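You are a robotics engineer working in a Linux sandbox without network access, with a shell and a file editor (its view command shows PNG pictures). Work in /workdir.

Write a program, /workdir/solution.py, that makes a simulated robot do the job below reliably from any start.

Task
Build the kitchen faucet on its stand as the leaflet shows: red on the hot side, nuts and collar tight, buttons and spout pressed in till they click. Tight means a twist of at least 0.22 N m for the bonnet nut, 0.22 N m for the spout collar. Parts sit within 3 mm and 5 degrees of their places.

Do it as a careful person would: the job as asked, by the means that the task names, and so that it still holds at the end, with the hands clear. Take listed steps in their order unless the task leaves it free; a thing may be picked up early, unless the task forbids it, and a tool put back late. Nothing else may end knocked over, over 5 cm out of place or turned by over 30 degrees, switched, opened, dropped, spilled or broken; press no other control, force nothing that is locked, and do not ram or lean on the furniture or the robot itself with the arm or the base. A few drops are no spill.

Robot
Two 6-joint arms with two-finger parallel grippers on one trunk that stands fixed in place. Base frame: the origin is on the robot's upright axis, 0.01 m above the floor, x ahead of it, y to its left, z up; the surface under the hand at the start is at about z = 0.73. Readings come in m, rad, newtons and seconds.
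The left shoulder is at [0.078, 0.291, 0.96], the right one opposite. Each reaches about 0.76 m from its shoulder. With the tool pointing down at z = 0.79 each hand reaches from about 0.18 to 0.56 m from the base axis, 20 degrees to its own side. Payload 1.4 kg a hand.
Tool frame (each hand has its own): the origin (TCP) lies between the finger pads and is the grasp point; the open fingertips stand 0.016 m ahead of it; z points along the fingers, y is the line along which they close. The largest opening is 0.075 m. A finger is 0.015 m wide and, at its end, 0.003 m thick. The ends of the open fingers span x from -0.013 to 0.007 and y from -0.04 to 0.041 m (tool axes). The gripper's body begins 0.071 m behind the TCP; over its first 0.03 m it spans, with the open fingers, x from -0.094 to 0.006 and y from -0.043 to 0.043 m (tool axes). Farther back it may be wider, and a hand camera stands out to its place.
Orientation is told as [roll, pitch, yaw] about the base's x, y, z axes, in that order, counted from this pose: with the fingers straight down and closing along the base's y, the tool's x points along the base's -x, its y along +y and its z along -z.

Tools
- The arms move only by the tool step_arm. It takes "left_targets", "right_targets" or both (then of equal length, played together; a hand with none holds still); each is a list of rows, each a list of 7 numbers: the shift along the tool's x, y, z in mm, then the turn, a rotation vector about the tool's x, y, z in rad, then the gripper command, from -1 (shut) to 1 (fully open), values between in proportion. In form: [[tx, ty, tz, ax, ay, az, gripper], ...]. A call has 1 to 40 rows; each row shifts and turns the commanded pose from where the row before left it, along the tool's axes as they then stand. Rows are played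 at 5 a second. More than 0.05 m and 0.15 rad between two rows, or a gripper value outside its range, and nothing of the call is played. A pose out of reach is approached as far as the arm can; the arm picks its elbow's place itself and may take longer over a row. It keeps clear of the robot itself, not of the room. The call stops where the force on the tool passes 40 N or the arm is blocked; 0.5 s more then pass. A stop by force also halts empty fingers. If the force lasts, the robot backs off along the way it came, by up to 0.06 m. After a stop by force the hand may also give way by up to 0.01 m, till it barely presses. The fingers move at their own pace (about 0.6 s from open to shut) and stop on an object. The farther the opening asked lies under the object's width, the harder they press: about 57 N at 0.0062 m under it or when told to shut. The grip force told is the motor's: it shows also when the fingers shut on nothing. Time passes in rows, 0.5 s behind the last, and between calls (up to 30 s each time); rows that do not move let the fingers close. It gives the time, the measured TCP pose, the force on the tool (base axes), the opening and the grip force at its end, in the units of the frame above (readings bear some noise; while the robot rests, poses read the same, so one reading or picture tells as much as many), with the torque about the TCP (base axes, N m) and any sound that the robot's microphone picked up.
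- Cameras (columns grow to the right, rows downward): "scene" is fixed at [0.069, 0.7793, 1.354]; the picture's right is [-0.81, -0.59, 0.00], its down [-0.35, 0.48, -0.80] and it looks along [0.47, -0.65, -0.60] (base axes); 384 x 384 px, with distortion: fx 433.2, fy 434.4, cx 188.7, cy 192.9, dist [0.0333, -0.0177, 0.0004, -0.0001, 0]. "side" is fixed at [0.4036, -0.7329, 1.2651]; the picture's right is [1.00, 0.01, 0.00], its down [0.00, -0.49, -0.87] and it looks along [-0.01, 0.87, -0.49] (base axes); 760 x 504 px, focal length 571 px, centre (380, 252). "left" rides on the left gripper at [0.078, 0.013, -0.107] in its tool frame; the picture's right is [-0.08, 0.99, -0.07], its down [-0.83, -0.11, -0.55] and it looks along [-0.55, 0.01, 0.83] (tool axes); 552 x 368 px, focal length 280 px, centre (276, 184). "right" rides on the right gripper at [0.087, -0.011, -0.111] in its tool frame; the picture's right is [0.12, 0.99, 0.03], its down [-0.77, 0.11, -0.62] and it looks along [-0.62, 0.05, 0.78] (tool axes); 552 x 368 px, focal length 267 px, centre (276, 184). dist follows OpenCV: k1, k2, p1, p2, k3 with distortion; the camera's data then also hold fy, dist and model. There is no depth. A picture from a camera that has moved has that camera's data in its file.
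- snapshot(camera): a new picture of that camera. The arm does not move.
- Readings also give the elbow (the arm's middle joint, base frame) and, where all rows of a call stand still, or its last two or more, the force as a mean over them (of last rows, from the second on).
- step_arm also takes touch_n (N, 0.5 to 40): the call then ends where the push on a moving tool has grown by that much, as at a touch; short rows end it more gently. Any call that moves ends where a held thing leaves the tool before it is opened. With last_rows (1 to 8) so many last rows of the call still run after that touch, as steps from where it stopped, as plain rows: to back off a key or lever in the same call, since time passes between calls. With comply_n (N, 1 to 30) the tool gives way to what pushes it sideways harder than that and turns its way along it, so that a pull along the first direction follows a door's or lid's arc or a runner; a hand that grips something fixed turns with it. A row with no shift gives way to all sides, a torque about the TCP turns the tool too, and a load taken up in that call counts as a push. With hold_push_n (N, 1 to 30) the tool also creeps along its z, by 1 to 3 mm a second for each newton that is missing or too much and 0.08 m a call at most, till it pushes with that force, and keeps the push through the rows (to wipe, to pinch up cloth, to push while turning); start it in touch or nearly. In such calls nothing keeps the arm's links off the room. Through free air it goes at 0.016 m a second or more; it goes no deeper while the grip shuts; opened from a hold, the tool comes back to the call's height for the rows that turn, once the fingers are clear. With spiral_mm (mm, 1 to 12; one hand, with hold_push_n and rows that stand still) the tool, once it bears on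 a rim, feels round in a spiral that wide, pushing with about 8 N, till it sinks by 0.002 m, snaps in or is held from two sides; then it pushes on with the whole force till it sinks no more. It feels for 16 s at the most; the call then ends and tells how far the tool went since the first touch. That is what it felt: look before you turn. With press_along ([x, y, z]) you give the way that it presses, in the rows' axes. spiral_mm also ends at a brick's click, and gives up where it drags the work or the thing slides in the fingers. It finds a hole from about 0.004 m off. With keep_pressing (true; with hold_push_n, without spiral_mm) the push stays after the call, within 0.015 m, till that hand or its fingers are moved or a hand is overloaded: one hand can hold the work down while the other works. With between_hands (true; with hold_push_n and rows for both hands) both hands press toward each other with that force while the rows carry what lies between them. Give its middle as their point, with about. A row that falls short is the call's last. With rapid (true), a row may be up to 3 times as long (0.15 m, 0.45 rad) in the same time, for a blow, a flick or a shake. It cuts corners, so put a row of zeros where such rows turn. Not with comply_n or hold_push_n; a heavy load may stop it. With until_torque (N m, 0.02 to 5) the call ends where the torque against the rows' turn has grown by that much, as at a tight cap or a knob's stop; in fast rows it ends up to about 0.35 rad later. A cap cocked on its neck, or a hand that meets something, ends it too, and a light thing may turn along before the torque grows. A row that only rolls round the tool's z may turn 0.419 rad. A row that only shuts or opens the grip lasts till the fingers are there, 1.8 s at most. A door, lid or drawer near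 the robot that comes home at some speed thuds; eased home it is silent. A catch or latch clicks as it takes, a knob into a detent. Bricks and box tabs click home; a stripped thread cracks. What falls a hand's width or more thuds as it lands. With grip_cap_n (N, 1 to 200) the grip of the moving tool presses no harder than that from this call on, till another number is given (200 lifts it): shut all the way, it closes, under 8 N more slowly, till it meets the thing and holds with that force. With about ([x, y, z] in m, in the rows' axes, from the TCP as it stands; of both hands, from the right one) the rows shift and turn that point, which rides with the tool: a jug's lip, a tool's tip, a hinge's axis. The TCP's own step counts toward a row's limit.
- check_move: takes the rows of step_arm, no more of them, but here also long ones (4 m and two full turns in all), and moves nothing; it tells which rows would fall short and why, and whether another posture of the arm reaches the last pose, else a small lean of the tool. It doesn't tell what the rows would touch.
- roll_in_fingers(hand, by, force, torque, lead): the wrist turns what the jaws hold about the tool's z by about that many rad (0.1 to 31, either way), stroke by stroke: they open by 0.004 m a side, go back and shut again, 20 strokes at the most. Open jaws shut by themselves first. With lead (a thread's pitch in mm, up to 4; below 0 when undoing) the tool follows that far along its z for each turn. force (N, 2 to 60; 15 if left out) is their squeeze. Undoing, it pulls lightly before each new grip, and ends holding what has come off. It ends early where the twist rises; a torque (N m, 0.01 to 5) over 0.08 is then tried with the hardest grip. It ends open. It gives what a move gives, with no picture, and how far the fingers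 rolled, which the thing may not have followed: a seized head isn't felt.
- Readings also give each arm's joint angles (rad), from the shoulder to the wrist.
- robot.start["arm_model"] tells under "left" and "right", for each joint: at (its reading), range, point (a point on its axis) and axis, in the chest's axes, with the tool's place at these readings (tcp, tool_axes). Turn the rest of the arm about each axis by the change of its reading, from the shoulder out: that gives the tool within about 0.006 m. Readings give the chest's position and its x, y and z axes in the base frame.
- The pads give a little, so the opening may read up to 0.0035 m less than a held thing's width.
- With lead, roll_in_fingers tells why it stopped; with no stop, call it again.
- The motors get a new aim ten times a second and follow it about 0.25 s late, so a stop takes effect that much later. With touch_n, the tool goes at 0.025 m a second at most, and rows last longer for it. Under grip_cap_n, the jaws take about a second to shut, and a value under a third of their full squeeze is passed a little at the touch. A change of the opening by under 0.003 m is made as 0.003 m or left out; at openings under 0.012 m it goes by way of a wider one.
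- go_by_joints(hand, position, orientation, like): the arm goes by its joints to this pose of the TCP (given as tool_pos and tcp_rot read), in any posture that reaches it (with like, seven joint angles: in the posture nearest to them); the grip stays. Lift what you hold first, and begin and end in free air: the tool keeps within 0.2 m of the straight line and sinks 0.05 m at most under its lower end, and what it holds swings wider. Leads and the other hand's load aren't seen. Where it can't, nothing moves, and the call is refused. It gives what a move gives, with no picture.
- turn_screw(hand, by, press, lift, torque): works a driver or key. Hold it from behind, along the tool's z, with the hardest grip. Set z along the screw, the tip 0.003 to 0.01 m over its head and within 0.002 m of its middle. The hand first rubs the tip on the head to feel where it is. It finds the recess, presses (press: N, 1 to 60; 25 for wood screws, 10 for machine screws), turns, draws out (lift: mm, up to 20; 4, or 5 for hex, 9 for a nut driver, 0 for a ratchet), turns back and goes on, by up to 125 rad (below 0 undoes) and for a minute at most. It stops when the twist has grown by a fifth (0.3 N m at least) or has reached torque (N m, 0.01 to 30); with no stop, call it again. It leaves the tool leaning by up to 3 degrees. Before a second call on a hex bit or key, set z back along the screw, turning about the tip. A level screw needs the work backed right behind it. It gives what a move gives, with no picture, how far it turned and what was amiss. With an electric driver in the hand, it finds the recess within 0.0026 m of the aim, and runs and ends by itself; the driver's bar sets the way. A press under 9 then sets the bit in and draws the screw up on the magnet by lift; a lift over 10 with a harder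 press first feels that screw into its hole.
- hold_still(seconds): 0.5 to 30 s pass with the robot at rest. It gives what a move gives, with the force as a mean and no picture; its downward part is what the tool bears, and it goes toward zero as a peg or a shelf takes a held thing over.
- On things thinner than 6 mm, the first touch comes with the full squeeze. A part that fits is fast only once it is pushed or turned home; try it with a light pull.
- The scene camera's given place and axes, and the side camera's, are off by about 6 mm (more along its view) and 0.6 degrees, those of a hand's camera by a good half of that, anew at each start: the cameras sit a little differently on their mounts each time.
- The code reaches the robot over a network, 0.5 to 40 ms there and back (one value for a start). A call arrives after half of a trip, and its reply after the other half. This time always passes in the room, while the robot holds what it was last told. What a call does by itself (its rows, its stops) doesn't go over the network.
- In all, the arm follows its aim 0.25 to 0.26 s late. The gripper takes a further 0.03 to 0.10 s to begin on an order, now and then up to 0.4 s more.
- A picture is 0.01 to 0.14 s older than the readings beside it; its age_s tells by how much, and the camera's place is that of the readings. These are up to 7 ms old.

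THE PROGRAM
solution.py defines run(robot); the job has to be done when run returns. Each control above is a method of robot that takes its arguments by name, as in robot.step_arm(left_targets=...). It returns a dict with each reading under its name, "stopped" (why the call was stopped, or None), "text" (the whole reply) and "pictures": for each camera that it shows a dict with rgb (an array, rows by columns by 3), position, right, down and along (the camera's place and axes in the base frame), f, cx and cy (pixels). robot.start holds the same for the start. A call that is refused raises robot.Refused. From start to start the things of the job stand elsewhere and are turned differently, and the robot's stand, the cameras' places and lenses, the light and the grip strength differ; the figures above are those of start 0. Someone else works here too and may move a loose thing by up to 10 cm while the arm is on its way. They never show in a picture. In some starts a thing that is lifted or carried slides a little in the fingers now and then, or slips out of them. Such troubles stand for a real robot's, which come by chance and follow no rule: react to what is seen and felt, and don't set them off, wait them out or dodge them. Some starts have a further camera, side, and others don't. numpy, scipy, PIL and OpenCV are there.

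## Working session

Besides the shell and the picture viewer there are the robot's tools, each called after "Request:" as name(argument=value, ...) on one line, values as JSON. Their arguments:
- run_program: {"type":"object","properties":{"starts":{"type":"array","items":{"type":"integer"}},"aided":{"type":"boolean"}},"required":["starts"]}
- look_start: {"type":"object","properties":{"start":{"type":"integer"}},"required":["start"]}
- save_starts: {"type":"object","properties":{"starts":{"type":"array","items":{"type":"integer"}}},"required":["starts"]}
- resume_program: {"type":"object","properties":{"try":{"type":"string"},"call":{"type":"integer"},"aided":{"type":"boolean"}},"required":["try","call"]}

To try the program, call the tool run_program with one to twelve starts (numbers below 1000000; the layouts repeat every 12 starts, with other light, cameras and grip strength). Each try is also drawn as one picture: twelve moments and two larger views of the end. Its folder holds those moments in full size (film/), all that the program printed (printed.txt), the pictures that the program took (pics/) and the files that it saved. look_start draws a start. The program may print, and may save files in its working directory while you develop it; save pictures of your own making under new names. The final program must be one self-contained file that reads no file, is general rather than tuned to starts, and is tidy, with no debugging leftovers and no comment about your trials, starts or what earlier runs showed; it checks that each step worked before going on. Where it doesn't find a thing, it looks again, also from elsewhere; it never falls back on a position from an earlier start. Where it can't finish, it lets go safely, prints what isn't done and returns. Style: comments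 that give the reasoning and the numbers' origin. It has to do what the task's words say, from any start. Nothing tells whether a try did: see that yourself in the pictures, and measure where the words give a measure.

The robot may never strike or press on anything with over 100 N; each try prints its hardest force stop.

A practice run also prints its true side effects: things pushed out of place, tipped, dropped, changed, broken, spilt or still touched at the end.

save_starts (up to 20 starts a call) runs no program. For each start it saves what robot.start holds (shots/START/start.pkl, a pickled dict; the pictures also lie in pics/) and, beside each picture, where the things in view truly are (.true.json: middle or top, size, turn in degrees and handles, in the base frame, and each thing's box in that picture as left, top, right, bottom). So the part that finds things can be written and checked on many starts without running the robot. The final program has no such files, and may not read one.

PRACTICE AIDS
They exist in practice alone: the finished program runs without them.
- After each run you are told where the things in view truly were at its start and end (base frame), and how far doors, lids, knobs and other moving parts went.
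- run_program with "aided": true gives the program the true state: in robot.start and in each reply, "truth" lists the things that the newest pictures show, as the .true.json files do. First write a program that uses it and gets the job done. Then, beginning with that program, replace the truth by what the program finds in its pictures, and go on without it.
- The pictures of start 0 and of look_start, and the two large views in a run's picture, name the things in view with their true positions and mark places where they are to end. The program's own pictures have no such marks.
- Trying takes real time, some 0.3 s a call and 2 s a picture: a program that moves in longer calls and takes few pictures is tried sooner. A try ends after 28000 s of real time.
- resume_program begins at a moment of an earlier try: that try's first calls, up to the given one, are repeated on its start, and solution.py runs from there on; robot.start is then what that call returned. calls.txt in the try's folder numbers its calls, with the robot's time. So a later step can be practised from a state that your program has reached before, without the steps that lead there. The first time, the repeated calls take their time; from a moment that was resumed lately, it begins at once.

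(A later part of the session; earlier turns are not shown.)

```bash
cd /workdir; cat src/70_plan.py src/75_move.py src/80_hand.py
```

```text
# ---------------------------------------------------------------------------------------------
# Choosing grips and ways
# ---------------------------------------------------------------------------------------------

@cache
def hand_skin(arm, width):
    """Points on the fingers (opened by so many mm), the gripper, the wrist and the camera,
    which is a cube of 21 mm on a stick."""
    wrist = Shape().turned([(32, -100), (32, -200)], x=-44).solids[0].points
    cube = apply(arm.mount, np.array(list(product((-12, 12), repeat=3))) * MM)
    spacings = np.r_[np.repeat([3, 8, 14, 16], 2), 20, 12] * MM
    return np.vstack([skin_of(*each) for each in zip(hand_solids(width * MM) + [wrist, cube], spacings)]
                     + [np.linspace(arm.mount[:3, 3], arm.mount[:3, 3] * UP, 8)])


THREADED = ("nut", "collar")


class Grip:
    """The tool's pose in a part's frame (given in mm and degrees) and the part's width there.

    The hand tilts about the line along which it closes, which leaves the pads upright and
    lengthens the reach. The fingertips' lowest edge comes to lie at the given height."""

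    def __init__(self, part, width, height, yaw, tilt, x=0.0, y=0.0, cost=0.0):
        self.tilt, self.width = np.radians(tilt), width * MM * part.size
        self.tool = spin(2, np.radians(yaw)) @ spin(1, -self.tilt) @ FINGERS_DOWN
        tip = apply(self.tool, np.array([(1.5, 0, 16), (6.6, 0, 16), (-3.5, 0, 16)]) * MM)
        if part.kind == "spout":  # taken high over the table, so with the pads' middle
            tip = 0.3 * tip[:1]
        self.tool[:3, 3] = np.array([x, y, height]) * MM * part.size - [*tip[0, :2], tip[:, 2].min()]
        self.cost = cost
        # The way (tool axes) on which the open hand comes and goes; the spout's arc is overhead.
        self.away = -UP if part.kind == "spout" else self.tool[2, :3]

    def backed(self, tool, distance):
        return tool @ pose(self.away * distance)


def grips_for(part, fine):
    tilts, yaws = range(-10, 60, 5), range(0, 360, 15)
    if part.kind == "plate":  # off its middle, its weight twists the grip
        across = [Grip(part, 58, 2.5, 90, tilt, y=y, cost=(y / 40) ** 2)
                  for tilt in range(-20, 50, 5) for y in range(-110, 111, 10)]
        # With one finger in an end hole the hand can tilt outward, and reaches much farther.
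        return across + [Grip(part, 16, 0, yaw, tilt, y=121, cost=3) for tilt in tilts
                         for yaw in (0, 180) if not fine]
    if part.kind == "cartridge":  # by the neck, which stays out of the valve body
        return [Grip(part, 14.4, 29, yaw, tilt) for tilt in tilts for yaw in yaws[:12]]
    if part.kind == "lever":  # by the hub, with no finger on the handle
        tips = np.vstack([skin_of(corners, MM) for corners in hand_solids(38 * MM)[:2]])
        grips = [Grip(part, 38, 1.5, yaw, tilt) for tilt in tilts for yaw in yaws]
        return [grip for grip in grips
                if part.shape.solids[2].distance(apply(grip.tool, tips)).min() > 3 * fine * MM]
    if part.kind == "spout":
        return [Grip(part, 19.4, z, yaw, tilt, cost=0.5) for z in (50, 65, 85, 105)
                for tilt in range(20, 66, 5) for yaw in yaws] + \
               [Grip(part, 19.4, 113 + 55 * np.sin(a), yaw, tilt, x=55 * np.cos(a) - 55, cost=a)
                for a in (0.1, 0.4, 0.7) for tilt in range(-20, 70, 5) for yaw in (0, 180)]
    width, heights = {"nut": (38.2, [3, 7]), "collar": (42.8, [4, 9]), "button": (21.8, [1]),
                      "bell": (49, [19, 11])}[part.kind]
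    # At a tilt of 15 degrees the wrist stands right over the part and can turn it far.
    return [Grip(part, width, z, 0, tilt, cost=0.3 * k + (part.kind in THREADED) * (tilt / 15 - 1) ** 2)
            for tilt in tilts for k, z in enumerate(heights)]


def lifted(T, height):
    return pose(UP * height) @ T


def strain(arm, tools):
    """A cost of tool poses that grows toward the joints' ends, and is endless beyond."""
    q = inverse(arm.base, tools)
    slack = arm.slack(q)
    cost = (np.maximum(0.25 - slack, 0) / 0.2) ** 2 + 0.1 * q[..., 5] ** 2 + 0.5 * q[..., 4] ** 2
    cost += (np.maximum(0.8 - bend_of(q), 0) / 0.2) ** 2  # a stretched arm moves coarsely
    return np.where(slack > 0.04, cost, np.inf)


def crowding(scene, arm, part, tool, away, opening):
    """A cost for want of room round a hand that comes to a pose against the direction away."""
    skin = hand_skin(arm, opening)
    tips, back = skin[skin[:, 2] >= -0.045], skin[skin[:, 2] < -0.045]
    room = min(scene.clearance(apply(tool, tips), part), apply(tool, back)[:, 2].min() - scene.table)
    for distance in (0, 0.02, 0.04):
        if room > -MM:
            room = min(room, scene.clearance(apply(tool, back + distance * away), part) - 4 * MM)
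    return (max(8 * MM - room, 0) / (3 * MM)) ** 2 if room > -MM else np.inf


def best_turn(scene, arm, part, at, grip, rise, exact=True, limit=np.inf):
    """Of the tool poses that have a part at a pose in a grip: (cost, tool, opening) of the best.

    The hand must be able to rise from there, and should have room with its fingers open.
    Unless exact, the part may be turned about its axis."""
    @cache
    def own_cost(opening):
        skin = hand_skin(arm, opening)
        room = part.at(inv(grip.tool)).distance(skin)
        behind = room[skin[:, 2] < -0.045].min()
        return (max(9 * MM - behind, 0) / (3 * MM)) ** 2 if room.min() > 2 * MM else np.inf

    period = PERIODS.get(part.kind) if exact or part.kind == "plate" else None
    turns = wrap(np.arange(0, 2 * np.pi - 0.01, period or np.pi / 12))
    tools = at @ spin(2, turns) @ grip.tool
    costs = np.maximum(strain(arm, tools), strain(arm, lifted(tools, rise)))
    costs += (part.kind == "spout") * turns ** 2
    foot = (inv(grip.tool @ arm.mount) @ [0, 0, -0.015, 1])[1:3]  # must be in the picture
    costs += (max(abs(foot[0] / foot[1]) - 0.45, 0) / 0.1) ** 2
    best, others = (np.inf, None, None), [thing for thing in scene.things if thing is not part]
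    for k, (spare, cost) in product(np.argsort(costs), ((20, 0), (12, 0.5), (7, 1.5))):
        cost, opening = cost + costs[k], min(round(grip.width / MM + spare), 75)
        if cost < limit:
            cost += own_cost(opening)
        if cost < limit:
            cost += crowding(scene, arm, part, tools[k], grip.away, opening)
        if cost < limit:
            marks = apply(tools[k] @ inv(grip.tool), part.shape.edges[::12, :3] * part.size)
            eye = (tools[k] @ arm.mount)[:3, 3]
            cost += 20 * np.any([thing.hides(marks, eye, -MM) for thing in others], axis=0).mean() ** 3
        if cost < limit:
            best, limit = (cost, tools[k], opening * MM), cost
    return best


def plan_carry(scene, part, start, goal, rise, fine=True, exact=False, limit=40):
    """The best way to take a part at one pose and have it at another in the same grip, as
    (cost, arm, grip). For fine work the camera has to look steeply down."""
    best = (np.inf, None, None)
    for grip in sorted(grips_for(part, fine), key=lambda grip: grip.cost + abs(grip.tilt)):
        for arm in scene.arms:
            cost = grip.cost + (grip.tilt / (0.4 if fine else 1.0)) ** 4
            for at, up, same, weight in ((goal, rise, fine or exact, 1 + fine),
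                                         (start, draw_out(scene, part), True, 1)):
                if cost < limit and at is not None:
                    cost += weight * best_turn(scene, arm, part, at, grip, up, same,
                                               (limit - cost) / weight)[0]
            if cost < limit:
                best, limit = (cost, arm, grip), cost
    return best


def ease_of(scene, part, at, limit=40):
    """The cost of just taking a part at a pose."""
    return plan_carry(scene, part, at, None, 0, False, limit=limit)[0]


def plan_slide(scene, part, limit):
    """The best way to slide a part, with the shut fingertips on its top, to where it can be
    taken: (cost, arm, tool pose, shift)."""
    best, top = (np.inf, None, None, None), part.shape.skin[:, 2].max() / MM
    tools = np.array([part.pose @ Grip(part, 0, top, yaw, tilt).tool
                      for yaw in range(0, 360, 15) for tilt in range(-10, 60, 5)])

    def hand_cost(arm, tool):
        cost = float(strain(arm, tool))
        return cost + crowding(scene, arm, part, tool, tool[2, :3], 0) if cost < limit else np.inf

    hands = sorted([(hand_cost(arm, tool) + tool[2, 2] + 1, arm, tool) for arm in scene.arms
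                    for tool in tools[np.isfinite(strain(arm, tools))]], key=FIRST)[:30]
    body = apply(part.pose, part.shape.skin * part.size)
    for length, angle in product((0.015, 0.025, 0.04), np.arange(12) * np.pi / 6):
        shift = length * np.array([np.cos(angle), np.sin(angle), 0])
        room = scene.clearance(body + np.linspace(0, 1, 5)[:, None, None] * shift, part)
        if not hands or room[1:].min() < min(room[0], 3 * MM):
            continue
        cost, arm, tool = min([((cost + hand_cost(arm, pose(shift) @ tool)) / 4 + 40 * length, arm, tool)
                               for cost, arm, tool in hands], key=FIRST)
        if cost < limit:
            cost += ease_of(scene, part, pose(shift) @ part.pose, limit - cost)
        if cost < limit:
            best, limit = (cost, arm, tool, shift), cost
    return best


def draw_out(scene, part):
    """How far straight up a part comes free; the spout stands deep in its block."""
    return 0.045 if part.kind == "spout" and part.place[2] < scene.table + 0.02 else 0.02


def free_places(scene, part, arms, count):
    """Poses on bare wood, best first, where these arms can take a part with ease."""
    if part.kind == "plate":  # too long for that: across two of the valve bodies
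        return [scene.stand.pose @ pose(np.array([0, y, RIM]) * MM * part.size) for y in (50, -50)]
    spots = np.c_[scene.bare[:, :2], np.full(len(scene.bare), scene.table)]
    room = np.minimum(scene.bare[:, 2], scene.clearance(spots[:, None] + 0.008 * UP, part, 0.12)) \
        - norm(part.shape.skin[:, :2]).max()
    costs = (np.maximum(0.06 - room, 0) / 0.02) ** 2 + 2 * norm(spots - part.place) \
        + sum(((norm(spots[:, :2] - arm.foot[:2]) - 0.36) / 0.11) ** 4 for arm in arms)
    costs[(room < 0.01) | (scene.clearance(spots[:, None] + 0.12 * UP, far=0.12) < 0.11)] = np.inf
    places = []
    while len(places) < count and np.isfinite(costs.min()):
        places.append(pose(spots[costs.argmin()]))
        costs[norm(spots - spots[costs.argmin()]) < 0.06] = np.inf
    return places


# ---------------------------------------------------------------------------------------------
# Moving through free air, and looking
# ---------------------------------------------------------------------------------------------

FOREARM = np.array(list(product(np.linspace(0, 275, 7), (-35, 35), (0, 90)))) * MM
BERTH = 0.028  # m that a travelling arm keeps from things, since it trails and cuts corners


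def thinned(points, spacing):
    return points[np.unique((points / spacing).round(), axis=0, return_index=True)[1]]


def room_along(scene, arm, path):
    """The clearance of the arm and its load at each posture."""
    hand = thinned(hand_skin(arm, round(max(arm.width, (arm.jaws + 1) * OPENING / 2) / MM)), 0.015)
    if arm.load:
        hand = np.r_[hand, apply(arm.hold, thinned(arm.load.shape.skin, 0.01) * arm.load.size)]
    frames = chain(arm.base, path)
    points = np.concatenate([skin @ F[:, :3, :3].transpose(0, 2, 1) + F[:, None, :3, 3]
                             for F, skin in ((frames[2], FOREARM), (frames[6], hand))], axis=1)
    floor = scene.table + scene.headroom
    return np.minimum(scene.clearance(points), points[..., 2].min(axis=1) - floor)


def raised(arm, q, height):
    """A posture with the hand that much higher: straight up as far as the arm can, and on
    from there with the shoulder."""
    heights = np.linspace(height, 0, 9)
    above = inverse(arm.base, np.array([lifted(forward(arm.base, q), h) for h in heights]))
    k = np.argmax(np.r_[arm.slack(above[:-1]) > 0.04, True])
    return above[k] + np.eye(6)[1] * (height - heights[k]) / jacobian(arm.base, above[k])[2, 1]


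def travel(scene, arm, goal):
    """Goes to a posture by the shortest way that keeps clear, rising or drawing in on it."""
    for other in scene.arms:
        if other is not arm and goal is not arm.parking and norm(other.q - other.parking) > 0.2:
            travel(scene, other, other.parking)
    if not arm.aim_known:
        arm.fix_aim()
    ends, arm.trim = (arm.q, goal), np.zeros(6)
    stops = []
    for q in ends:
        drawn_in = np.r_[q[0], arm.parking[1:4], q[4:]]
        stops += [q] + [raised(arm, q, h) for h in (0.03, 0.07, 0.12, 0.2)] + [drawn_in]
        stops += [(stops[-3] + drawn_in) / 2, drawn_in - [0, 0.1, 0.45, -0.4, 0, 0]]
    last = len(stops) // 2

    @cache
    def leg(a, b):
        count = int(3 * arm.rows(np.linspace(stops[a], stops[b], 4)).sum()) + 2
        return np.linspace(stops[a], stops[b], count)[1:] if a != b else np.zeros((0, 6))

    @cache
    def spare(a, b):
        """Close to its ends a way need only gain clearance."""
        if a == b:
            return 0.0
        tips = forward(arm.base, leg(a, b))[:, :3, 3]
        need = np.min([room - 2 * MM + 0.15 * np.maximum(norm(tips - tip) - 0.04, 0)
                       for room, tip in zip(end_rooms, end_tips)], axis=0)
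        return min((room_along(scene, arm, leg(a, b)) - np.minimum(need, BERTH)).min(),
                   arm.slack(leg(a, b)).min() - min(arm.slack(ends[0]), 0), 0.0)

    end_rooms = room_along(scene, arm, np.array(ends))
    end_tips = forward(arm.base, np.array(ends))[:, :3, 3]
    ways = [((0, a), (a, b), (b, last)) for a in range(last) for b in range(last, len(stops))]
    # Someone may have moved a thing into the way, so a long one should lie high.
    low = forward(arm.base, np.array(stops))[:, 2, 3] < scene.table + 0.095
    low = 12 * low * (norm(np.diff(end_tips[:, :2], axis=0)) > 0.06)
    ways.sort(key=lambda way: sum(len(leg(a, b)) + 6 * (a != b) for a, b in way)
              + low[list(way[1])].sum())
    for short in (0, 4 * MM, 10 * MM):
        for way in ways:
            if all(spare(*way[k]) >= -short for k in (0, 2, 1)):
                dbg('   travel', arm.side, way, short, end_rooms * 1000)
                return arm.follow(*[leg(a, b) for a, b in way if a != b])
    raise Trouble(f"there is no clear way for the {arm.side} arm")


def viewpoints(scene, spot, count, slope):
    """(arm, posture) pairs from which empty hands see a spot from different sides, at about so
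    many degrees from straight down."""
    found = []
    sides, slopes, rolls, stretches = (v.ravel() for v in np.meshgrid(
        np.arange(12) * np.pi / 6, np.radians(slope + np.array([-15, 0, 15])), np.arange(16) * np.pi / 8, (1, 1.25, 1.6)))
    # The spot is put 13 degrees above the picture's middle, away from the fingers.
    cameras = spin(2, sides) @ spin(1, slopes + np.pi) @ spin(2, rolls)
    cameras[:, :3, 3] = spot - cameras[:, :3, 2] * 0.23 * stretches[:, None]
    eyes, cameras = cameras[:, :3, 3], cameras @ spin(0, -0.23)
    hidden = {tuple(eye): any(thing.hides(spot + 0.06 * unit(eye - spot)[None], eye, 5 * MM)[0]
                              for thing in scene.things) for eye in np.unique(eyes, axis=0)}
    arms = [arm for arm in scene.arms if not arm.load]
    postures = np.array([inverse(arm.base, cameras @ inv(arm.mount)) for arm in arms])
    costs = np.array([strain(arm, cameras @ inv(arm.mount)) + 0.3 * np.nan_to_num(norm(q - arm.q))
                      for arm, q in zip(arms, postures)])
    costs += 2 * stretches + 8 * (slopes - np.radians(slope)) ** 2
    costs += [5 * hidden[tuple(eye)] for eye in eyes]
    while len(found) < count and np.isfinite(costs.min()):
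        a, k = np.unravel_index(costs.argmin(), costs.shape)
        costs[a, k] = np.inf
        if room_along(scene, arms[a], postures[a, k:k + 1])[0] > BERTH:
            found.append((arms[a], postures[a, k]))
            costs += 6 * np.exp(-(norm(unit(eyes - spot) - unit(eyes[k] - spot)) / 0.4) ** 2)
            costs[a] -= 0.5
    return sorted(found, key=lambda each: (each[0].side, each[1][5]))


def look_at(scene, spot, count, slope):
    views = []
    for arm, posture in viewpoints(scene, spot, count, slope):
        with suppress(Trouble):
            travel(scene, arm, posture)
            if arm.width > 0.02:
                arm.set_grip(4 * MM)
            views.append(arm.look())
    return views


def seek_out(scene, views, area, rounds, also=()):
    """Adds views of an area to the list till the missing things are found there."""
    visited = [(9, 9)]
    for left in range(rounds, -1, -1):
        spots = scene.find(views, area, also) if views else [np.mean(area, axis=0)]
        spots = [spot for spot in spots if norm(np.array(visited) - spot).min() > 0.06]
        if not (scene.missing and left and spots):
            return
        dbg('SEARCH', scene.missing, spots[0] * 1000)
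        visited.append(spots[0])
        new = look_at(scene, np.r_[spots[0], scene.table + 0.02], 3, slope=28)
        with suppress(Trouble):  # without common marks the readings have to do
            register(scene.arms, scene.views, new)
        views += new


# Tool poses for the first sweep, as (reach, height, tilt, yaw, roll): above all that stands on
# the table, and as unlike each other as can be, which is what calibration needs.
SWEEP = [(0.29, 0.96, -0.15, 0.0, 0.2), (0.43, 1.0, 0.3, 1.3, 0.0), (0.33, 0.98, 0.25, -0.3, -0.25),
         (0.43, 1.0, 0.2, -1.3, 0.1), (0.29, 0.96, -0.1, 0.5, -0.1), (0.45, 1.0, 0.3, 0.0, 0.15)]


def sweep(arms, first):
    """Each hand in turn takes pictures all over its side of the table."""
    def go(arm, q):
        arm.follow(np.linspace(arm.q, q, 12)[1:])

    views = []
    for arm in arms:
        arm.fix_aim()
    go(arms[0], arms[0].parking)
    for arm in arms[::-1]:
        own = []
        for k, bearing in enumerate(np.linspace(-0.75, 1.7, 15) * np.sign(arm.parking[0])):
            reach, height, tilt, yaw, roll = SWEEP[(first + k) % len(SWEEP)]
            arm.set_grip(OPENING if k < 3 else 4 * MM, wait=False)  # shut fingers hide less
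            go(arm, inverse(arm.base, pose(arm.foot * [1, 1, 0], UP * bearing)
                            @ pose([reach, 0, height], [0, -tilt, 0]) @ spin(0, roll)
                            @ spin(2, yaw) @ FINGERS_DOWN))
            own.append(arm.look())
        go(arm, arm.parking)
        find_mount(arm, own[:3])
        views += own
    for view in views:
        view.place_camera()
    return views


# ---------------------------------------------------------------------------------------------
# Taking parts and fitting them
# ---------------------------------------------------------------------------------------------

def gauge(sideways, height, lean, yaw):
    """Takes a miss (shift, turn) to shares of the mm and degrees that are allowed."""
    return inv(np.sqrt(spread(sideways, height, lean, yaw)))


def within(gauge, miss):
    return np.abs(gauge @ miss).max() < 1


def steer(arm, point, miss, gauge):
    """Nudges those joints that promise to leave least of a miss at a point; each joint that
    moves adds its scatter."""
    J, miss, options = gauge @ jacobian(arm.base, arm.q, point), gauge @ miss, []
    for used in list(product((0, 1), repeat=6))[1:]:
        A = J * used
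        change = np.linalg.solve(A.T @ A + np.eye(6) / 0.1 ** 2, A.T @ miss)
        scatter = norm(A.T) * (0.7 * SCATTER + 0.1 * np.abs(change))
        options.append((norm(np.r_[A @ change - miss, scatter]), change))
    arm.nudge(min(options, key=FIRST)[1])


def settle(arm, goal, gauge, tries=8):
    """Corrects by the readings until the tool is at a pose."""
    for _ in range(tries):
        miss = gap(arm.tool, goal)
        if within(gauge, miss):
            break
        steer(arm, goal[:3, 3], miss, gauge)


def slipping(tool, part, shift, turn, roll):
    """The covariance of a held part's pose: between the pads it can only slide and swivel
    (by so many mm and degrees), or roll about its own axis."""
    x, y, z = tool[:3, :3].T
    modes = np.array([np.r_[x * shift * MM, 0, 0, 0], np.r_[z * shift * MM, 0, 0, 0],
                      carried(part.place - tool[:3, 3]) @ np.r_[0, 0, 0, y * np.radians(turn)],
                      np.r_[0, 0, 0, part.pose[:3, 2] * np.radians(roll)]])
    droop = 0.3 + 12 * abs((part.place - tool[:3, 3]) @ y)  # a part held by its end
    return modes.T @ modes + spread(0.4, 1.5 * droop, droop, droop)


def sight_loose(scene, arm, part, doubt):
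    """Looks at a part on the table and puts it where it is seen."""
    view, seen = arm.look(), part.at(pose(part.place, UP * yaw_of(part.pose)))
    others = [thing for thing in scene.things if thing is not part]
    merit = fit_loose(seen, [view], spread(doubt, 2, 0.3 + (part.kind == "spout"), doubt), others)
    dbg('  loose', part, f'{merit:.2f}', gap(part.pose, seen.pose) * 1000); note(view, seen)
    if merit < 0.85 * LEAST_MERIT[part.kind]:
        scene.lose(part)
        raise Trouble(f"the {part} is not where it was")
    change, part.pose = gap(part.pose, seen.pose), seen.pose
    if abs(change[5]) > 0.4:
        raise Trouble(f"the {part} is turned another way")


def sight_held(arm, view, others):
    """Finds the held part in a view, where it was in the fingers or where it has slid to."""
    part = arm.load
    part.pose = view.tool @ arm.hold
    slid = part.at(part.pose)
    merit = fit(part, [view], slipping(view.tool, part, 0.7, 0.4, 1.5), others)
    merit_slid = fit(slid, [view], slipping(view.tool, slid, 3, 4, 5), others)
    if merit_slid > merit + 0.06:
        dbg('  SLID', f'{merit:.2f} {merit_slid:.2f}', gap(part.pose, slid.pose) * 1000)
        merit, part.pose, arm.hold = merit_slid, slid.pose, inv(view.tool) @ slid.pose
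    return merit


def sight_grip(arm, others=()):
    """Finds out how the load really lies in the fingers."""
    view, part = arm.look(), arm.load
    part.pose = view.tool @ arm.hold
    merit = fit(part, [view], slipping(view.tool, part, 1.2, 0.7, 5), others)
    dbg('  held', f'{merit:.2f}', gap(arm.hold, inv(view.tool) @ part.pose) * 1000); note(view, part)
    arm.hold = inv(view.tool) @ part.pose


def grasp(scene, arm, part, grip):
    """Shuts the fingers on a part where it stands."""
    tool, opening = best_turn(scene, arm, part, part.pose, grip, draw_out(scene, part))[1:]
    planned = inv(grip.tool)
    part.pose, arm.grip = tool @ planned, grip

    def short_by(distance):
        return grip.backed(part.pose @ grip.tool, distance)

    arm.set_grip(opening, wait=False)
    travel(scene, arm, backed(arm, inverse(arm.base, tool), 0.045))
    sight_loose(scene, arm, part, 4)
    arm.follow(arm.line(short_by(0.025)))
    settle(arm, short_by(0.025), gauge(2.5, 8, 2, 2), 4)
    arm.follow(arm.line(short_by(3 * MM)))
    for _ in range(4):
        settle(arm, short_by(0), gauge(1.5, 1.5, 1.5, 1.5), 5)
        sight_loose(scene, arm, part, 2)
        miss = gap(arm.tool, short_by(0))
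        dbg('  pick miss', miss * 1000)
        if within(gauge(2, 2, 2, 4), miss):
            break
    if not within(gauge(5, 5, 5, 10), miss):
        raise Trouble(f"the hand does not get to the {part}")
    hold = inv(arm.tool) @ part.pose
    scene.things.remove(part)
    arm.set_grip(0, grip_cap_n=200)
    dbg('  width', arm.width, grip.width)
    if abs(arm.width - grip.width) > 5 * MM:
        raise Trouble(f"the fingers shut to {arm.width / MM:.0f} mm on the {part}")
    # The pads centre the part and set it square to themselves.
    arm.hold = moved(planned, gap(planned, hold) * [1, 0, 1, 0, 1, 0])
    arm.load, arm.load_width = part, arm.width


def pick_up(scene, arm, part, grip):
    grasp(scene, arm, part, grip)
    arm.follow(arm.line(lifted(arm.tool, draw_out(scene, part))), pace=0.3)
    sight_grip(arm)


def hover(scene, arm, goal, rise, exact):
    """Carries the load to so far over a pose; returns the tool's pose down there."""
    tool = best_turn(scene, arm, arm.load, goal, arm.grip, rise, exact)[1]
    if tool is not None:
        tool = tool @ inv(arm.grip.tool) @ inv(arm.hold)
    if tool is None or arm.slack(inverse(arm.base, lifted(tool, rise))) < -0.05:
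        raise Trouble(f"the {arm.side} hand cannot bring the {arm.load} there")
    travel(scene, arm, inverse(arm.base, lifted(tool, rise)))
    return tool


def set_down(scene, arm, goal):
    """Lowers the load to a place, and 5 mm more, by which the heights may be off."""
    part, tool = arm.load, hover(scene, arm, goal, 0.03, False)
    arm.follow(arm.line(lifted(tool, 10 * MM)), pace=0.5)
    settle(arm, lifted(tool, 10 * MM), gauge(3, 6, 1.5, 1.5), 4)
    arm.follow(arm.line(lifted(arm.tool, tool[2, 3] - arm.tool[2, 3] - 5 * MM)), pace=0.1)
    there = arm.tool @ arm.hold
    part.pose = pose([*there[:2, 3], goal[2, 3]], UP * yaw_of(there))
    let_go(arm)
    scene.things.append(part)


def backed(arm, q, distance):
    """A posture with the open hand that far back on its way to a grip."""
    if arm.grip and arm.grip.away[2] == -1:
        back = inverse(arm.base, arm.grip.backed(forward(arm.base, q), distance))
        if arm.slack(back) > 0:
            return back
    return raised(arm, q, distance)


def let_go(arm):
    """Opens the fingers and draws them away."""
    arm.load = None
    arm.relax()
    arm.set_grip(arm.width + 0.014)
    arm.follow([backed(arm, arm.q, far) for far in np.linspace(0, 0.04, 5)[1:]], pace=0.5)


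def slide(scene, arm, part, tool, shift):
    """Presses the shut fingertips on a part and draws it over the table."""
    to_tool = tool[:3, 3] - part.place

    def over(height):
        return pose(part.place + to_tool - tool[:3, 3] + UP * height) @ tool

    arm.grip = None
    arm.set_grip(0, wait=False)
    travel(scene, arm, raised(arm, inverse(arm.base, tool), 0.035))
    for doubt in (4, 2, 2):
        sight_loose(scene, arm, part, doubt)
        if doubt > 2:
            arm.follow(arm.line(over(7 * MM)))
        settle(arm, over(4 * MM), gauge(1.5, 3, 3, 3), 4)
    goal = over(-2 * MM)
    press = arm.effort(arm.q, -UP * 4)
    arm.follow(arm.line(goal), pace=0.1, lead=press)
    arm.follow(arm.line(pose(shift) @ goal), pace=0.08, lead=press + arm.effort(arm.q, 2 * unit(shift)))
    slid = (arm.tool - goal)[:3, 3] * [1, 1, 0]
    arm.follow([raised(arm, arm.q, height) for height in (0.01, 0.02, 0.03)], pace=0.5)
    part.pose = pose(slid) @ part.pose
    dbg('SLIDE', shift * 1000, slid * 1000)
    sight_loose(scene, arm, part, 5)


def swivel(scene, arm, spout, grip, turn):
    """Turns the spout where it stands."""
    grasp(scene, arm, spout, grip)
    upright = pose((arm.tool @ arm.hold)[:3, 3])
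    arm.follow([q for q in inverse(arm.base, upright @ spin(2, np.linspace(0, turn, 9)[1:])
                                   @ inv(upright) @ arm.tool) if arm.slack(q) > -0.1], pace=0.4)
    spout.pose = pose(spout.place, UP * yaw_of(arm.tool @ arm.hold))
    scene.things.append(spout)
    let_go(arm)
```

```bash
cd /workdir; cat src/00_head.py src/20_arm.py src/35_parts.py src/30_shapes.py src/40_view.py
```

```text
"""Builds the kitchen faucet on its stand."""
from contextlib import suppress
from copy import copy
from functools import cache, cached_property
from itertools import combinations, product
from operator import itemgetter

import cv2
import numpy as np
from scipy import ndimage, sparse
from scipy.sparse.csgraph import connected_components
from scipy.spatial import ConvexHull
from scipy.spatial.distance import cdist
from scipy.spatial.transform import Rotation

MM = 0.001
FIRST = itemgetter(0)
UP = np.array([0.0, 0.0, 1.0])


class Trouble(Exception):
    """A step did not work; the text says what was seen or felt."""


# ---------------------------------------------------------------------------------------------
# One soft arm
# ---------------------------------------------------------------------------------------------

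# Measured on this kind of arm, joint by joint from the shoulder out.
FRICTION = np.array([7, 20, 16, 13, 13, 13]) * 1e-3  # rad by which a joint trails its aim
BREAKAWAY = FRICTION * [1.5, 1.8, 1.3, 1.5, 1.5, 1.5]  # rad of lead that starts it in one row
SCATTER = np.array([1.7, 2.5, 5, 2.2, 1.5, 2]) * 1e-3  # rad by which a nudge misses
STIFFNESS = np.array([80, 80, 80, 10, 10, 10.0])     # N m per rad between aim and motor
WINDUP = np.array([0.06, 0.06, 0.06, 0.12, 0.16, 0.16])  # gear twist per rad of that lag
BACKLASH = np.array([2.3, 0, 0, 0, 0, 0]) * 1e-3     # play that gravity does not take up
WRIST_SAG = 0.010     # rad by which the wrist gives when the hand is held out level
SHOULDER_SAG = 0.012  # rad per metre that the wrist stands out from the shoulder
FOOT_LEAN = np.array([0, -0.015])  # rad by which an arm's foot mostly leans back
OPENING = 0.075


def sag(q):
    pitch = q[1] + q[2] + q[3]
    out = LINKS[1, 2] * np.sin(q[1]) + LINKS[2, 0] * np.cos(q[1] + q[2])
    return np.array([0, SHOULDER_SAG * out, 0, -WRIST_SAG * np.sin(pitch),
                     -0.7 * WRIST_SAG * np.sin(q[4]) * np.cos(pitch), 0])


class Arm:
    """Keeps the motors' aim, the readings and the calibration of one arm.

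    The aim is worked out joint by joint, so that friction can be allowed for and a push is
    a pure force; step_arm gets the tool poses that belong to those joint angles."""

    def __init__(self, robot, side):
        self.robot, self.side = robot, side
        model = robot.start["arm_model"][side]
        self.foot = np.array(robot.start["chest position"]) + [*model["point"][0][:2], 0]
        ends = (np.array(model["range"])[JOINTS].T - JOINT_ZERO) * JOINT_SIGN[side]
        self.low, self.high = ends.min(axis=0), ends.max(axis=0)
        self.errors = np.zeros(11)  # six joints' offsets, the foot's lean (2) and shift (3)
        self.mount = None           # the camera's pose in the tool frame
        self.load = self.hold = None  # the thing in the fingers, and its pose in the tool frame
        self.grip = None              # the grip in which it was taken
        self.jaws, self.load_width, self.clicks = 1.0, 0.0, 0
        self.kicks, self.trim = np.array([-BREAKAWAY, BREAKAWAY]), np.zeros(6)
        self.parking = np.array([0.9 if side == "left" else -0.9, 0, 0, -0.15, 0, 0])
        self.read(robot.start)
        self.aim, self.aim_known = self.motors.copy(), False

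    def read(self, reply):
        """Takes in a reply's readings."""
        side = self.side
        self.motors = (np.array(reply[side + "_joint angles"])[JOINTS] - JOINT_ZERO) \
            * JOINT_SIGN[side]
        self.told = pose(reply[side + "_tool_pos"],
                         Rotation.from_euler("xyz", reply[side + "_tcp_rot"]).as_rotvec()) \
            @ FINGERS_DOWN
        self.width = reply[side + "_width"]
        self.twist = reply[side + "_ft_torque"][2]

    @property
    def offset(self):
        """True joint angles minus their readings."""
        return self.errors[:6]

    @property
    def base(self):
        return pose(self.foot + self.errors[8:], [*self.errors[6:8] + FOOT_LEAN, 0])

    @property
    def q(self):
        """Best estimate of the true joint angles."""
        lag = self.aim - self.motors
        return (self.motors + self.offset + sag(self.motors) - WINDUP * lag
                - BACKLASH * np.clip(lag / (0.7 * FRICTION), -1, 1))

    @property
    def tool(self):
        return forward(self.base, self.q)

    @property
    def holds(self):
        """Whether the fingers still have the load where they took it."""
        return bool(self.load) and abs(self.width - self.load_width) < 3 * MM

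    def motors_for(self, q):
        return q - self.offset - sag(q)

    def slack(self, q):
        """How far (rad) true joint angles stay from the joints' ends and a straight elbow."""
        m = q - self.offset
        least = np.minimum(np.minimum(m - self.low, self.high - m).min(axis=-1), bend_of(q) - 0.3)
        return np.nan_to_num(least, nan=-1.0)

    def play(self, aims, **options):
        """Sends motor aims, one a row; more rows where a step would be too long for one."""
        aims = self.spaced(np.clip(aims, self.low + 0.004, self.high - 0.004))
        for first in range(0, len(aims), 40):
            T = forward(self.base, np.array([self.aim, *aims[first:first + 40]]))
            steps = inv(T[:-1]) @ T[1:]
            rows = np.c_[steps[:, :3, 3] / MM, rotvec(steps[:, :3, :3]), [self.jaws] * len(steps)]
            try:
                reply = self.robot.step_arm(**{self.side + "_targets": rows.tolist()}, **options)
            except self.robot.Refused as refusal:
                raise Trouble(str(refusal)) from refusal
            self.read(reply)
            self.aim = aims[first + len(rows) - 1]
            if self.load and reply["stopped"]:
                self.load.pose = forward(self.base, self.motors + self.offset) @ self.hold
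            self.clicks += any(sound in str(reply.get("heard")) for sound in ("snap", "click"))
            if reply["stopped"] or "out of reach" in reply["text"]:
                self.aim, self.aim_known = self.motors.copy(), False  # the command is dropped
                raise Trouble(reply["stopped"] or f"the {self.side} arm fell short")

    def fix_aim(self):
        """Rows go on from the robot's own command, which the coarse readings give only to a
        millimetre. go_by_joints sets it outright; the arm must be in free air."""
        T = forward(pose(self.foot), self.aim) @ FINGERS_DOWN
        like = np.insert(self.aim * JOINT_SIGN[self.side] + JOINT_ZERO, 2, 0)
        with suppress(self.robot.Refused):
            self.read(self.robot.go_by_joints(
                hand=self.side, position=T[:3, 3].tolist(), like=like.tolist(),
                orientation=Rotation.from_matrix(T[:3, :3]).as_euler("xyz").tolist()))
            self.aim_known = True

    def spaced(self, aims):
        out = [self.aim]
        for aim in aims:
            count = 1
            while self.rows(np.linspace(out[-1], aim, count + 1)).max() > 1:
                count += 1
            out += list(np.linspace(out[-1], aim, count + 1)[1:])
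        return out[1:]

    def rows(self, path):
        """The length of each step in rows, which may have 0.05 m and 0.15 rad."""
        T = forward(self.base, path)
        steps = inv(T[:-1]) @ T[1:]
        return np.max([norm(steps[:, :3, 3]) / 0.048, norm(rotvec(steps[:, :3, :3])) / 0.145,
                       np.abs(np.diff(path, axis=0)).max(axis=1) / 0.2], axis=0)

    def effort(self, q, force, point=None):
        """By how much the aims must lead for the hand to give a force (and torque) at a point."""
        return jacobian(self.base, q, point)[:len(force)].T @ force / STIFFNESS

    def rest(self, motors):
        """The aim that leaves the joints in the middle of their friction."""
        if not self.load:
            return motors + self.trim
        q, (weight, middle) = motors + self.offset, WEIGHTS[self.load.kind]
        point = apply(forward(self.base, q) @ self.hold, np.array(middle) * MM)
        return motors + self.trim + self.effort(q, UP * weight * self.load.size ** 3, point)

    def aims_along(self, path):
        """Aims for a path of the motors, each leading by its joint's friction."""
        way, aims = np.zeros(6), []
        for before, motors in zip(path, path[1:]):
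            way = np.clip(way + (motors - before) / 0.002, -1, 1)
            aims.append(self.rest(motors) + FRICTION * way)
        return np.array(aims)

    def follow(self, *legs, pace=1.0, lead=0.0):
        """Runs through legs of true joint angles, easing in and out of each, since the arm
        overshoots at a sudden stop. lead is added to all aims."""
        path = [self.motors]
        for leg in legs:
            leg = np.array([path[-1]] + [self.motors_for(q) for q in leg])
            length = np.r_[0, np.cumsum(self.rows(leg))]
            t = np.linspace(0, 1, int(1.6 * length[-1] / pace) + 5)[1:]
            at = length[-1] * t ** 2 * (6 - 8 * t + 3 * t ** 2)
            path += list(np.column_stack([np.interp(at, length, joint) for joint in leg.T]))
        aims = self.aims_along(path)
        self.kicks = (self.kicks + [-BREAKAWAY, BREAKAWAY]) / 2  # they hold for one posture
        self.play(np.r_[aims, aims[[-1, -1]], [self.rest(path[-1])]] + lead)

    def line(self, goal):
        """True joint angles along the straight way from here to a tool pose."""
        here = self.tool
        way = gap(here, goal)
        path = inverse(self.base, np.array([moved(here, way * t) for t in np.arange(1, 9) / 8]))
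        if self.slack(path).min() < min(self.slack(self.q), 0) - 0.02:
            raise Trouble(f"the {self.side} arm does not reach that far")
        return path

    def nudge(self, change):
        """Moves joints by a few mrad. A steady aim would stick and then jump; short pulses
        past the breakaway let a joint creep up to its goal. What it then lacks or has too
        much corrects the next pulses."""
        goal, used = self.motors + change, np.array([change < 0, change > 0])
        rest = self.rest(goal) + self.kicks.mean(axis=0)
        pulse = np.where(change, self.rest(goal) + (self.kicks * used).sum(axis=0), rest)
        self.play([pulse, rest] * 3)
        lack = goal - self.motors
        stuck = lack * change > 0.9 * change ** 2
        self.kicks += used * np.clip(0.6 * lack + 0.0015 * stuck * np.sign(change), -0.004, 0.004)
        # Near a straight elbow the robot's own joint aims part from these; a joint that runs
        # off unasked shows by how much.
        self.trim += np.where((change == 0) & (np.abs(lack) > 0.008), lack.clip(-0.02, 0.02), 0)

    def relax(self):
        self.play([self.rest(self.motors)])

    def set_grip(self, width, wait=True, **options):
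        self.jaws = float(np.clip(2 * width / OPENING - 1, -1, 1))
        if wait:
            self.play([self.aim], **options)

    def look(self):
        picture = self.robot.snapshot(camera=self.side)["pictures"][self.side]
        return View(picture, self)

PITCH = 101.6  # mm between the valve bodies
SLAB, RIM = 42.0, 72.0  # mm from the table to the stand's top and to the bodies' rims


def make_shapes():
    """The kit at its largest size, measured in hand-camera pictures from all sides."""
    stand = Shape().box(-60, 60, -155, 155, 0, SLAB).rectangle(-60, 60, -155, 155, SLAB, spacing=3)
    plate = Shape().box(-29, 29, -131, 131, 0, 12)
    for y in (-PITCH, 0, PITCH):
        stand.drum(14.7, SLAB, RIM, y=y).hole(11.4 if y else 10, RIM, y=y)
        plate.hole(15.35, 12, 0, y=y)
    for s in (-1, 1):
        plate.line((29 * s, -120 * s, 12), (29 * s, 120 * s, 12), spacing=3)
        plate.line((19 * s, 131 * s, 12), (-19 * s, 131 * s, 12))
    cartridge = Shape().drum(10, 0, 24).drum(7.2, 24, 40).drum(2.7, 53, 60.5)
    cartridge.box(-4.2, 4.2, -4.2, 4.2, 40, 52).box(-14.3, 14.3, -2.5, 2.5, 19, 24)
    cartridge.rectangle(-4.2, 4.2, -4.2, 4.2, 52)
    for s, z in product((-1, 1), (19, 24)):
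        cartridge.lines([(10 * s, -2.5 * s, z), (14.3 * s, -2.5 * s, z), (14.3 * s, 2.5 * s, z),
                         (10 * s, 2.5 * s, z)], spacing=0.8)
    for x, y in product((-4.2, 4.2), repeat=2):
        cartridge.line((x, y, 40), (x, y, 52))
    nut = Shape().drum(19.1, 0, 18).circle(7.7, 18)
    collar = Shape().drum(21.4, 0, 19.3).turned([(21.4, 19.3), (17.8, 26)])
    collar.circle(17.8, 26).circle(10.2, 26)
    bell = Shape().turned([(25.7, 0), (24.2, 29), (20.8, 33)])
    bell.circle(25.7, 0).circle(24.2, 29).circle(20.8, 33).circle(8.1, 33)
    bell.line((0, 0, 0), (0, 0, 14), 25.3).line((0, 0, 14), (0, 0, 28), 24.6)
    lever = Shape().drum(19, 0, 9).turned([(19, 9), (16.9, 15.7)]).circle(16.9, 15.7)
    lever.rectangle(-4.55, 4.55, -4.55, 4.55, 15.7).box(15, 69, -6, 6, 5, 12.5)
    lever.lines([(20, -5, 13.3), (68, -5, 13.3), (68, 5, 13.3), (20, 5, 13.3)])
    lever.line((20, 0, 9), (67, 0, 9), 7.2)
    button = Shape().drum(10.9, 0, 9).turned([(10.9, 9), (8, 11)])
    spout = Shape().drum(8.25, 2, 26).circle(6.5, 0).drum(14, 26, 35).circle(11, 40.5)
    spout.turned([(14, 35), (11, 40.5)]).turned([(9.7, 40), (9.7, 113)]).drum(11, 90, 105, x=-110)
    for z in (6.5, 8.3, 13.5, 15.3):  # the two seals
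        spout.circle(8.25, z)
    a = np.linspace(0, np.pi, 13)
    spout.lines(np.r_[[(0, 0, 41)], np.c_[55 * np.cos(a) - 55, 0 * a, 113 + 55 * np.sin(a)]],
                radius=9.7)
    ring = np.c_[np.cos(2 * a), np.sin(2 * a)] * 9.7
    for ends in zip(a, a[1:]):
        spout.solids.append(Solid(np.array([((55 + out) * np.cos(b) - 55, y, 113 + (55 + out)
                                             * np.sin(b)) for b in ends for out, y in ring]) * MM))
    block = Shape().turned([(42, 0), (42, 26)])  # a square one at any turn
    strip = Shape().box(-25, 25, -57, 57, 0, 9).rectangle(-25, 25, -57, 57, 9, spacing=2)
    strip.circle(10.7, 9, y=-30).circle(10.7, 9, y=30)
    rest = Shape().box(-35, 35, -57, -45, 0, 12).box(-35, 35, 45, 57, 0, 12).box(-6, 6, -45, 45, 0, 6)
    fingers = Shape()
    for s in (-1, 1):
        fingers.lines([(x, s * y, z) for x, y, z in [
            (-42, 38.4, -29.5), (-16.5, 37.1, 0.8), (-3.5, 36.9, 14), (6.6, 37, 13.8),
            (6.6, 39.5, 14.1), (6.6, 44.3, -12.4), (6.6, 60.1, -50.5)]], spacing=0.8)
    return dict(stand=stand, plate=plate, cartridge=cartridge, nut=nut, collar=collar, bell=bell,
                lever=lever, button=button, spout=spout, block=block, strip=strip, rest=rest,
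                fingers=fingers)


SHAPES = make_shapes()


# Each part's weight (N) and where it acts (mm).
WEIGHTS = {"plate": (1.5, (0, 0, 6)), "cartridge": (0.3, (0, 0, 20)), "nut": (0.3, (0, 0, 9)),
           "collar": (0.4, (0, 0, 12)), "bell": (0.4, (0, 0, 18)), "lever": (0.5, (12, 0, 8)),
           "button": (0.0, (0, 0, 5)), "spout": (2.0, (-35, 0, 105))}

# ---------------------------------------------------------------------------------------------
# Shapes: convex solids (for sight lines and clearance) and edges (for fitting to pictures)
# ---------------------------------------------------------------------------------------------

class Solid:
    """The convex hull of some points, kept as planes, with upright holes (x, y, radius)."""

    def __init__(self, points, holes=()):
        self.points, self.holes = np.array(points, float), list(holes)
        planes = ConvexHull(self.points).equations
        planes = planes[np.unique(planes.round(5), axis=0, return_index=True)[1]]
        self.normals, self.offsets = planes[:, :3].T, planes[:, 3]
        self.middle = self.points.mean(axis=0)
        self.radius = norm(self.points - self.middle).max()

    def distance(self, points):
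        """Never more than the true distance; below zero inside."""
        least = (points @ self.normals + self.offsets).max(axis=-1)
        for *middle, radius in self.holes:
            least = np.maximum(least, radius - norm(points[..., :2] - middle))
        return least

    def hides(self, points, eye, swell):
        """Which sight lines from the points to the eye cross the solid, grown by swell."""
        at_point = points @ self.normals + (self.offsets - swell)
        at_eye = eye @ self.normals + (self.offsets - swell)
        with np.errstate(divide="ignore", invalid="ignore"):
            crossing = at_point / (at_point - at_eye)
        enters = np.where(at_point > at_eye, crossing, 0).max(axis=1)
        leaves = np.where(at_point < at_eye, crossing, 1).min(axis=1)
        ends = np.clip([enters, leaves], 0, 1)
        hidden = ends[0] < ends[1]
        for *middle, radius in self.holes:
            off = norm((points + ends[..., None] * (eye - points))[..., :2] - middle)
            hidden &= off.max(axis=0) > radius - swell
        return hidden

    def placed(self, T):
        return Solid(apply(T, self.points),
                     [(*apply(T, [x, y, 0])[:2], radius) for x, y, radius in self.holes])


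def skin_of(corners, spacing):
    """Points all over the hull of some corners."""
    shares = np.array([(a, b, 24 - a - b) for a in range(25) for b in range(25 - a)]) / 24
    points = np.r_[corners, (shares @ corners[ConvexHull(corners).simplices]).reshape(-1, 3)]
    return points[np.unique((points / spacing).round(), axis=0, return_index=True)[1]]


class Shape:
    """A thing's build, given in mm in its own frame (z up from its underside).

    An edge sample is a point, the edge's direction there and a signed radius: with a radius
    it stands for the outline of a round side, which depends on where one looks from."""

    def __init__(self):
        self.solids, self.edges = [], np.zeros((0, 7))
        self.groups = []

    @cached_property
    def radius(self):
        return max(norm(solid.points).max() for solid in self.solids)

    @cached_property
    def skin(self):
        return np.vstack([skin_of(solid.points, 8 * MM) for solid in self.solids])

    def joined(self, other, T):
        """This shape with another one fixed to it at a pose."""
        both = Shape()
        both.solids = self.solids + [solid.placed(T) for solid in other.solids]
        both.edges = np.r_[self.edges, np.c_[apply(T, other.edges[:, :3]),
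                                             other.edges[:, 3:6] @ T[:3, :3].T, other.edges[:, 6]]]
        return both

    def add_edges(self, points, directions, radius=0.0):
        rows = np.zeros((len(points), 7))
        rows[:, :3], rows[:, 3:6], rows[:, 6] = points * MM, directions, radius * MM
        self.edges = np.vstack([self.edges, rows])
        self.groups.append(len(rows))
        return self

    def circle(self, r, z, x=0.0, y=0.0, arc=(0, 2 * np.pi)):
        count = int(r * (arc[1] - arc[0]) / 1.2) + 1
        a = arc[0] + (np.arange(count) + 0.5) / count * (arc[1] - arc[0])
        c, s = np.cos(a), np.sin(a)
        return self.add_edges(np.c_[x + r * c, y + r * s, z + 0 * a], np.c_[-s, c, 0 * a])

    def line(self, a, b, radius=0.0, spacing=1.2):
        a, b = np.array(a, float), np.array(b, float)
        count = max(int(norm(b - a) / spacing), 3)
        points = np.linspace(a, b, count + 1)[1:-1]
        for r in {radius, -radius}:
            self.add_edges(points, unit(b - a), r)
        return self

    def lines(self, corners, **options):
        for a, b in zip(corners, corners[1:]):
            self.line(a, b, **options)
        return self

    def rectangle(self, x0, x1, y0, y1, z, **options):
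        return self.lines([(x0, y0, z), (x1, y0, z), (x1, y1, z), (x0, y1, z), (x0, y0, z)],
                          **options)

    def box(self, x0, x1, y0, y1, z0, z1):
        self.solids.append(Solid([np.array([x, y, z]) * MM for x in (x0, x1)
                                  for y in (y0, y1) for z in (z0, z1)]))
        return self

    def turned(self, profile, x=0.0, y=0.0):
        """A solid of revolution from (radius, height) pairs."""
        a = np.arange(20) * np.pi / 10
        self.solids.append(Solid(np.vstack(
            [np.c_[x + r * np.cos(a), y + r * np.sin(a), z + 0 * a] for r, z in profile]) * MM))
        return self

    def hole(self, r, *heights, y=0.0):
        """A hole through the last solid, with its edges at some heights."""
        self.solids[-1].holes.append((0, y * MM, r * MM))
        for z in heights:
            self.circle(r, z, y=y)
        return self

    def drum(self, r, z0, z1, x=0.0, y=0.0):
        """An upright cylinder with its outline and its top and bottom edges."""
        self.turned([(r, z0), (r, z1)], x, y).line((x, y, z0), (x, y, z1), r)
        return self.circle(r, z1, x, y).circle(r, z0, x, y)


def hand_solids(width):
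    """Corner points of the fingers' convex pieces and of the gripper's body (tool frame)."""
    half = width / 2 / MM - 0.5
    solids = [[(x, side * (half + y), z) for x, thick, z in piece for y in (0, thick)]
              for piece in FINGER_PIECES for side in (-1, 1)]
    solids.append([(x, y, z) for x in (-94, 6.6) for y in (-43, 43) for z in (-70, -101)])
    solids.append([(x, half + y, z) for x in (-94, 6.6) for y in (-36, 24) for z in (-61, -71)])
    return [np.array(points) * MM for points in solids]


# A finger from its tip back, as (tool x, thickness, tool z) in mm, from the hands' own pictures.
FINGER_PIECES = [
    [(6.6, 3, 16), (-3.5, 3, 16), (-17, 5, 1), (6.6, 7.5, -12), (-28, 7.5, -12)],
    [(6.6, 7.5, -12), (-28, 7.5, -12), (6.6, 19, -40), (-52, 19, -40)],
    [(6.6, 19, -40), (-52, 19, -40), (6.6, 25, -52), (-94, 25, -54), (6.6, 25, -63),
     (-94, 25, -70)],
]


# ---------------------------------------------------------------------------------------------
# Pictures
# ---------------------------------------------------------------------------------------------

class View:
    """A hand camera's picture with the camera's pose (columns: right, down, along)."""

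    def __init__(self, picture, arm):
        self.rgb = np.ascontiguousarray(picture["rgb"])
        self.f = picture["f"]
        self.centre = np.array([picture["cx"], picture["cy"]]) - 0.5  # in pixel indices
        if arm.mount is None:
            axes = np.column_stack([picture["right"], picture["down"], picture["along"]])
            arm.mount = inv(arm.told) @ pose(picture["position"], rotvec(axes))
        self.arm, self.readings, self.width = arm, arm.q - arm.offset, arm.width
        self.errors = np.zeros(6)  # of these very readings, as far as they are known
        self.place_camera()

    def place_camera(self):
        self.q = self.readings + self.arm.offset + self.errors
        self.pose = forward(self.arm.base, self.q) @ self.arm.mount

    @property
    def eye(self):
        return self.pose[:3, 3]

    @property
    def tool(self):
        return self.pose @ inv(self.arm.mount)

    def project(self, points):
        local = (points - self.eye) @ self.pose[:3, :3]
        return local[..., :2] / np.maximum(local[..., 2:], 0.01) * self.f + self.centre

    def rays(self, pixels):
        """Sight lines in the camera's own axes."""
        return unit(np.c_[(pixels - self.centre) / self.f, np.ones(len(pixels))])

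    def uncovered(self, solids):
        """1 where none of the solids, given by their corners, is in the picture."""
        bare = np.ones(self.rgb.shape[:2], np.uint8)
        for corners in solids:
            if ((corners - self.eye) @ self.pose[:3, 2]).min() > 0.01:
                outline = self.project(corners).round().astype(np.int32)
                cv2.fillConvexPoly(bare, cv2.convexHull(outline), 0)
        return bare

    @cached_property
    def free(self):
        """1 where the picture is not covered by the hand itself."""
        free = self.uncovered([apply(self.tool, corners) for corners in hand_solids(self.width)])
        return cv2.erode(free, np.ones((5, 5), np.uint8), borderValue=0)

    def shows(self, points):
        column, row = self.project(points).round().astype(int).T
        rows, columns = self.free.shape
        return self.free[row.clip(0, rows - 1), column.clip(0, columns - 1)] > 0

    @cached_property
    def marks(self):
        """SIFT features: their sight lines, their looks and roughly where they meet the table."""
        keys, looks = cv2.SIFT_create(1200, contrastThreshold=0.008).detectAndCompute(
            cv2.cvtColor(self.rgb, cv2.COLOR_RGB2GRAY), self.free)
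        if len(keys) < 20:
            return None
        rays = self.rays(np.array([k.pt for k in keys]) - 0.25)  # SIFT reports 1/4 px too much
        down = rays @ self.pose[:3, :3].T
        spots = self.eye + down * ((TABLE - self.eye[2]) / np.minimum(down[:, 2:], -0.15))
        return rays, np.sqrt(looks / looks.sum(axis=1, keepdims=True)), spots[:, :2]

    @cached_property
    def tones(self):
        """Log colours, whose differences are alike in light and shade."""
        return cv2.GaussianBlur(np.log(self.rgb.astype(np.float32) + 60), (0, 0), 0.6)

    def weighted(self, known):
        """The tones with a fourth channel: how well each pixel shows the table. What lies on
        the outline of a known thing is most likely that thing."""
        rows, columns = np.indices(self.free.shape)
        steep = -self.rays(np.c_[columns.ravel(), rows.ravel()]) @ self.pose[2, :3]
        bare = self.uncovered([apply(thing.pose, solid.points * thing.size)
                               for thing in known for solid in thing.shape.solids])
        weight = np.maximum(steep - 0.3, 0).reshape(rows.shape) ** 2 * self.free * (0.1 + bare)
        return np.dstack([self.tones, weight.astype(np.float32)])

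    @cached_property
    def gradients(self):
        return [cv2.Scharr(self.tones, -1, dx, 1 - dx, scale=1 / 32) for dx in (1, 0)]

    def slopes(self, pixels):
        pixels = pixels.astype(np.float32)
        return np.concatenate([cv2.remap(g, pixels, None, cv2.INTER_CUBIC)
                               for g in self.gradients], axis=-1)
```

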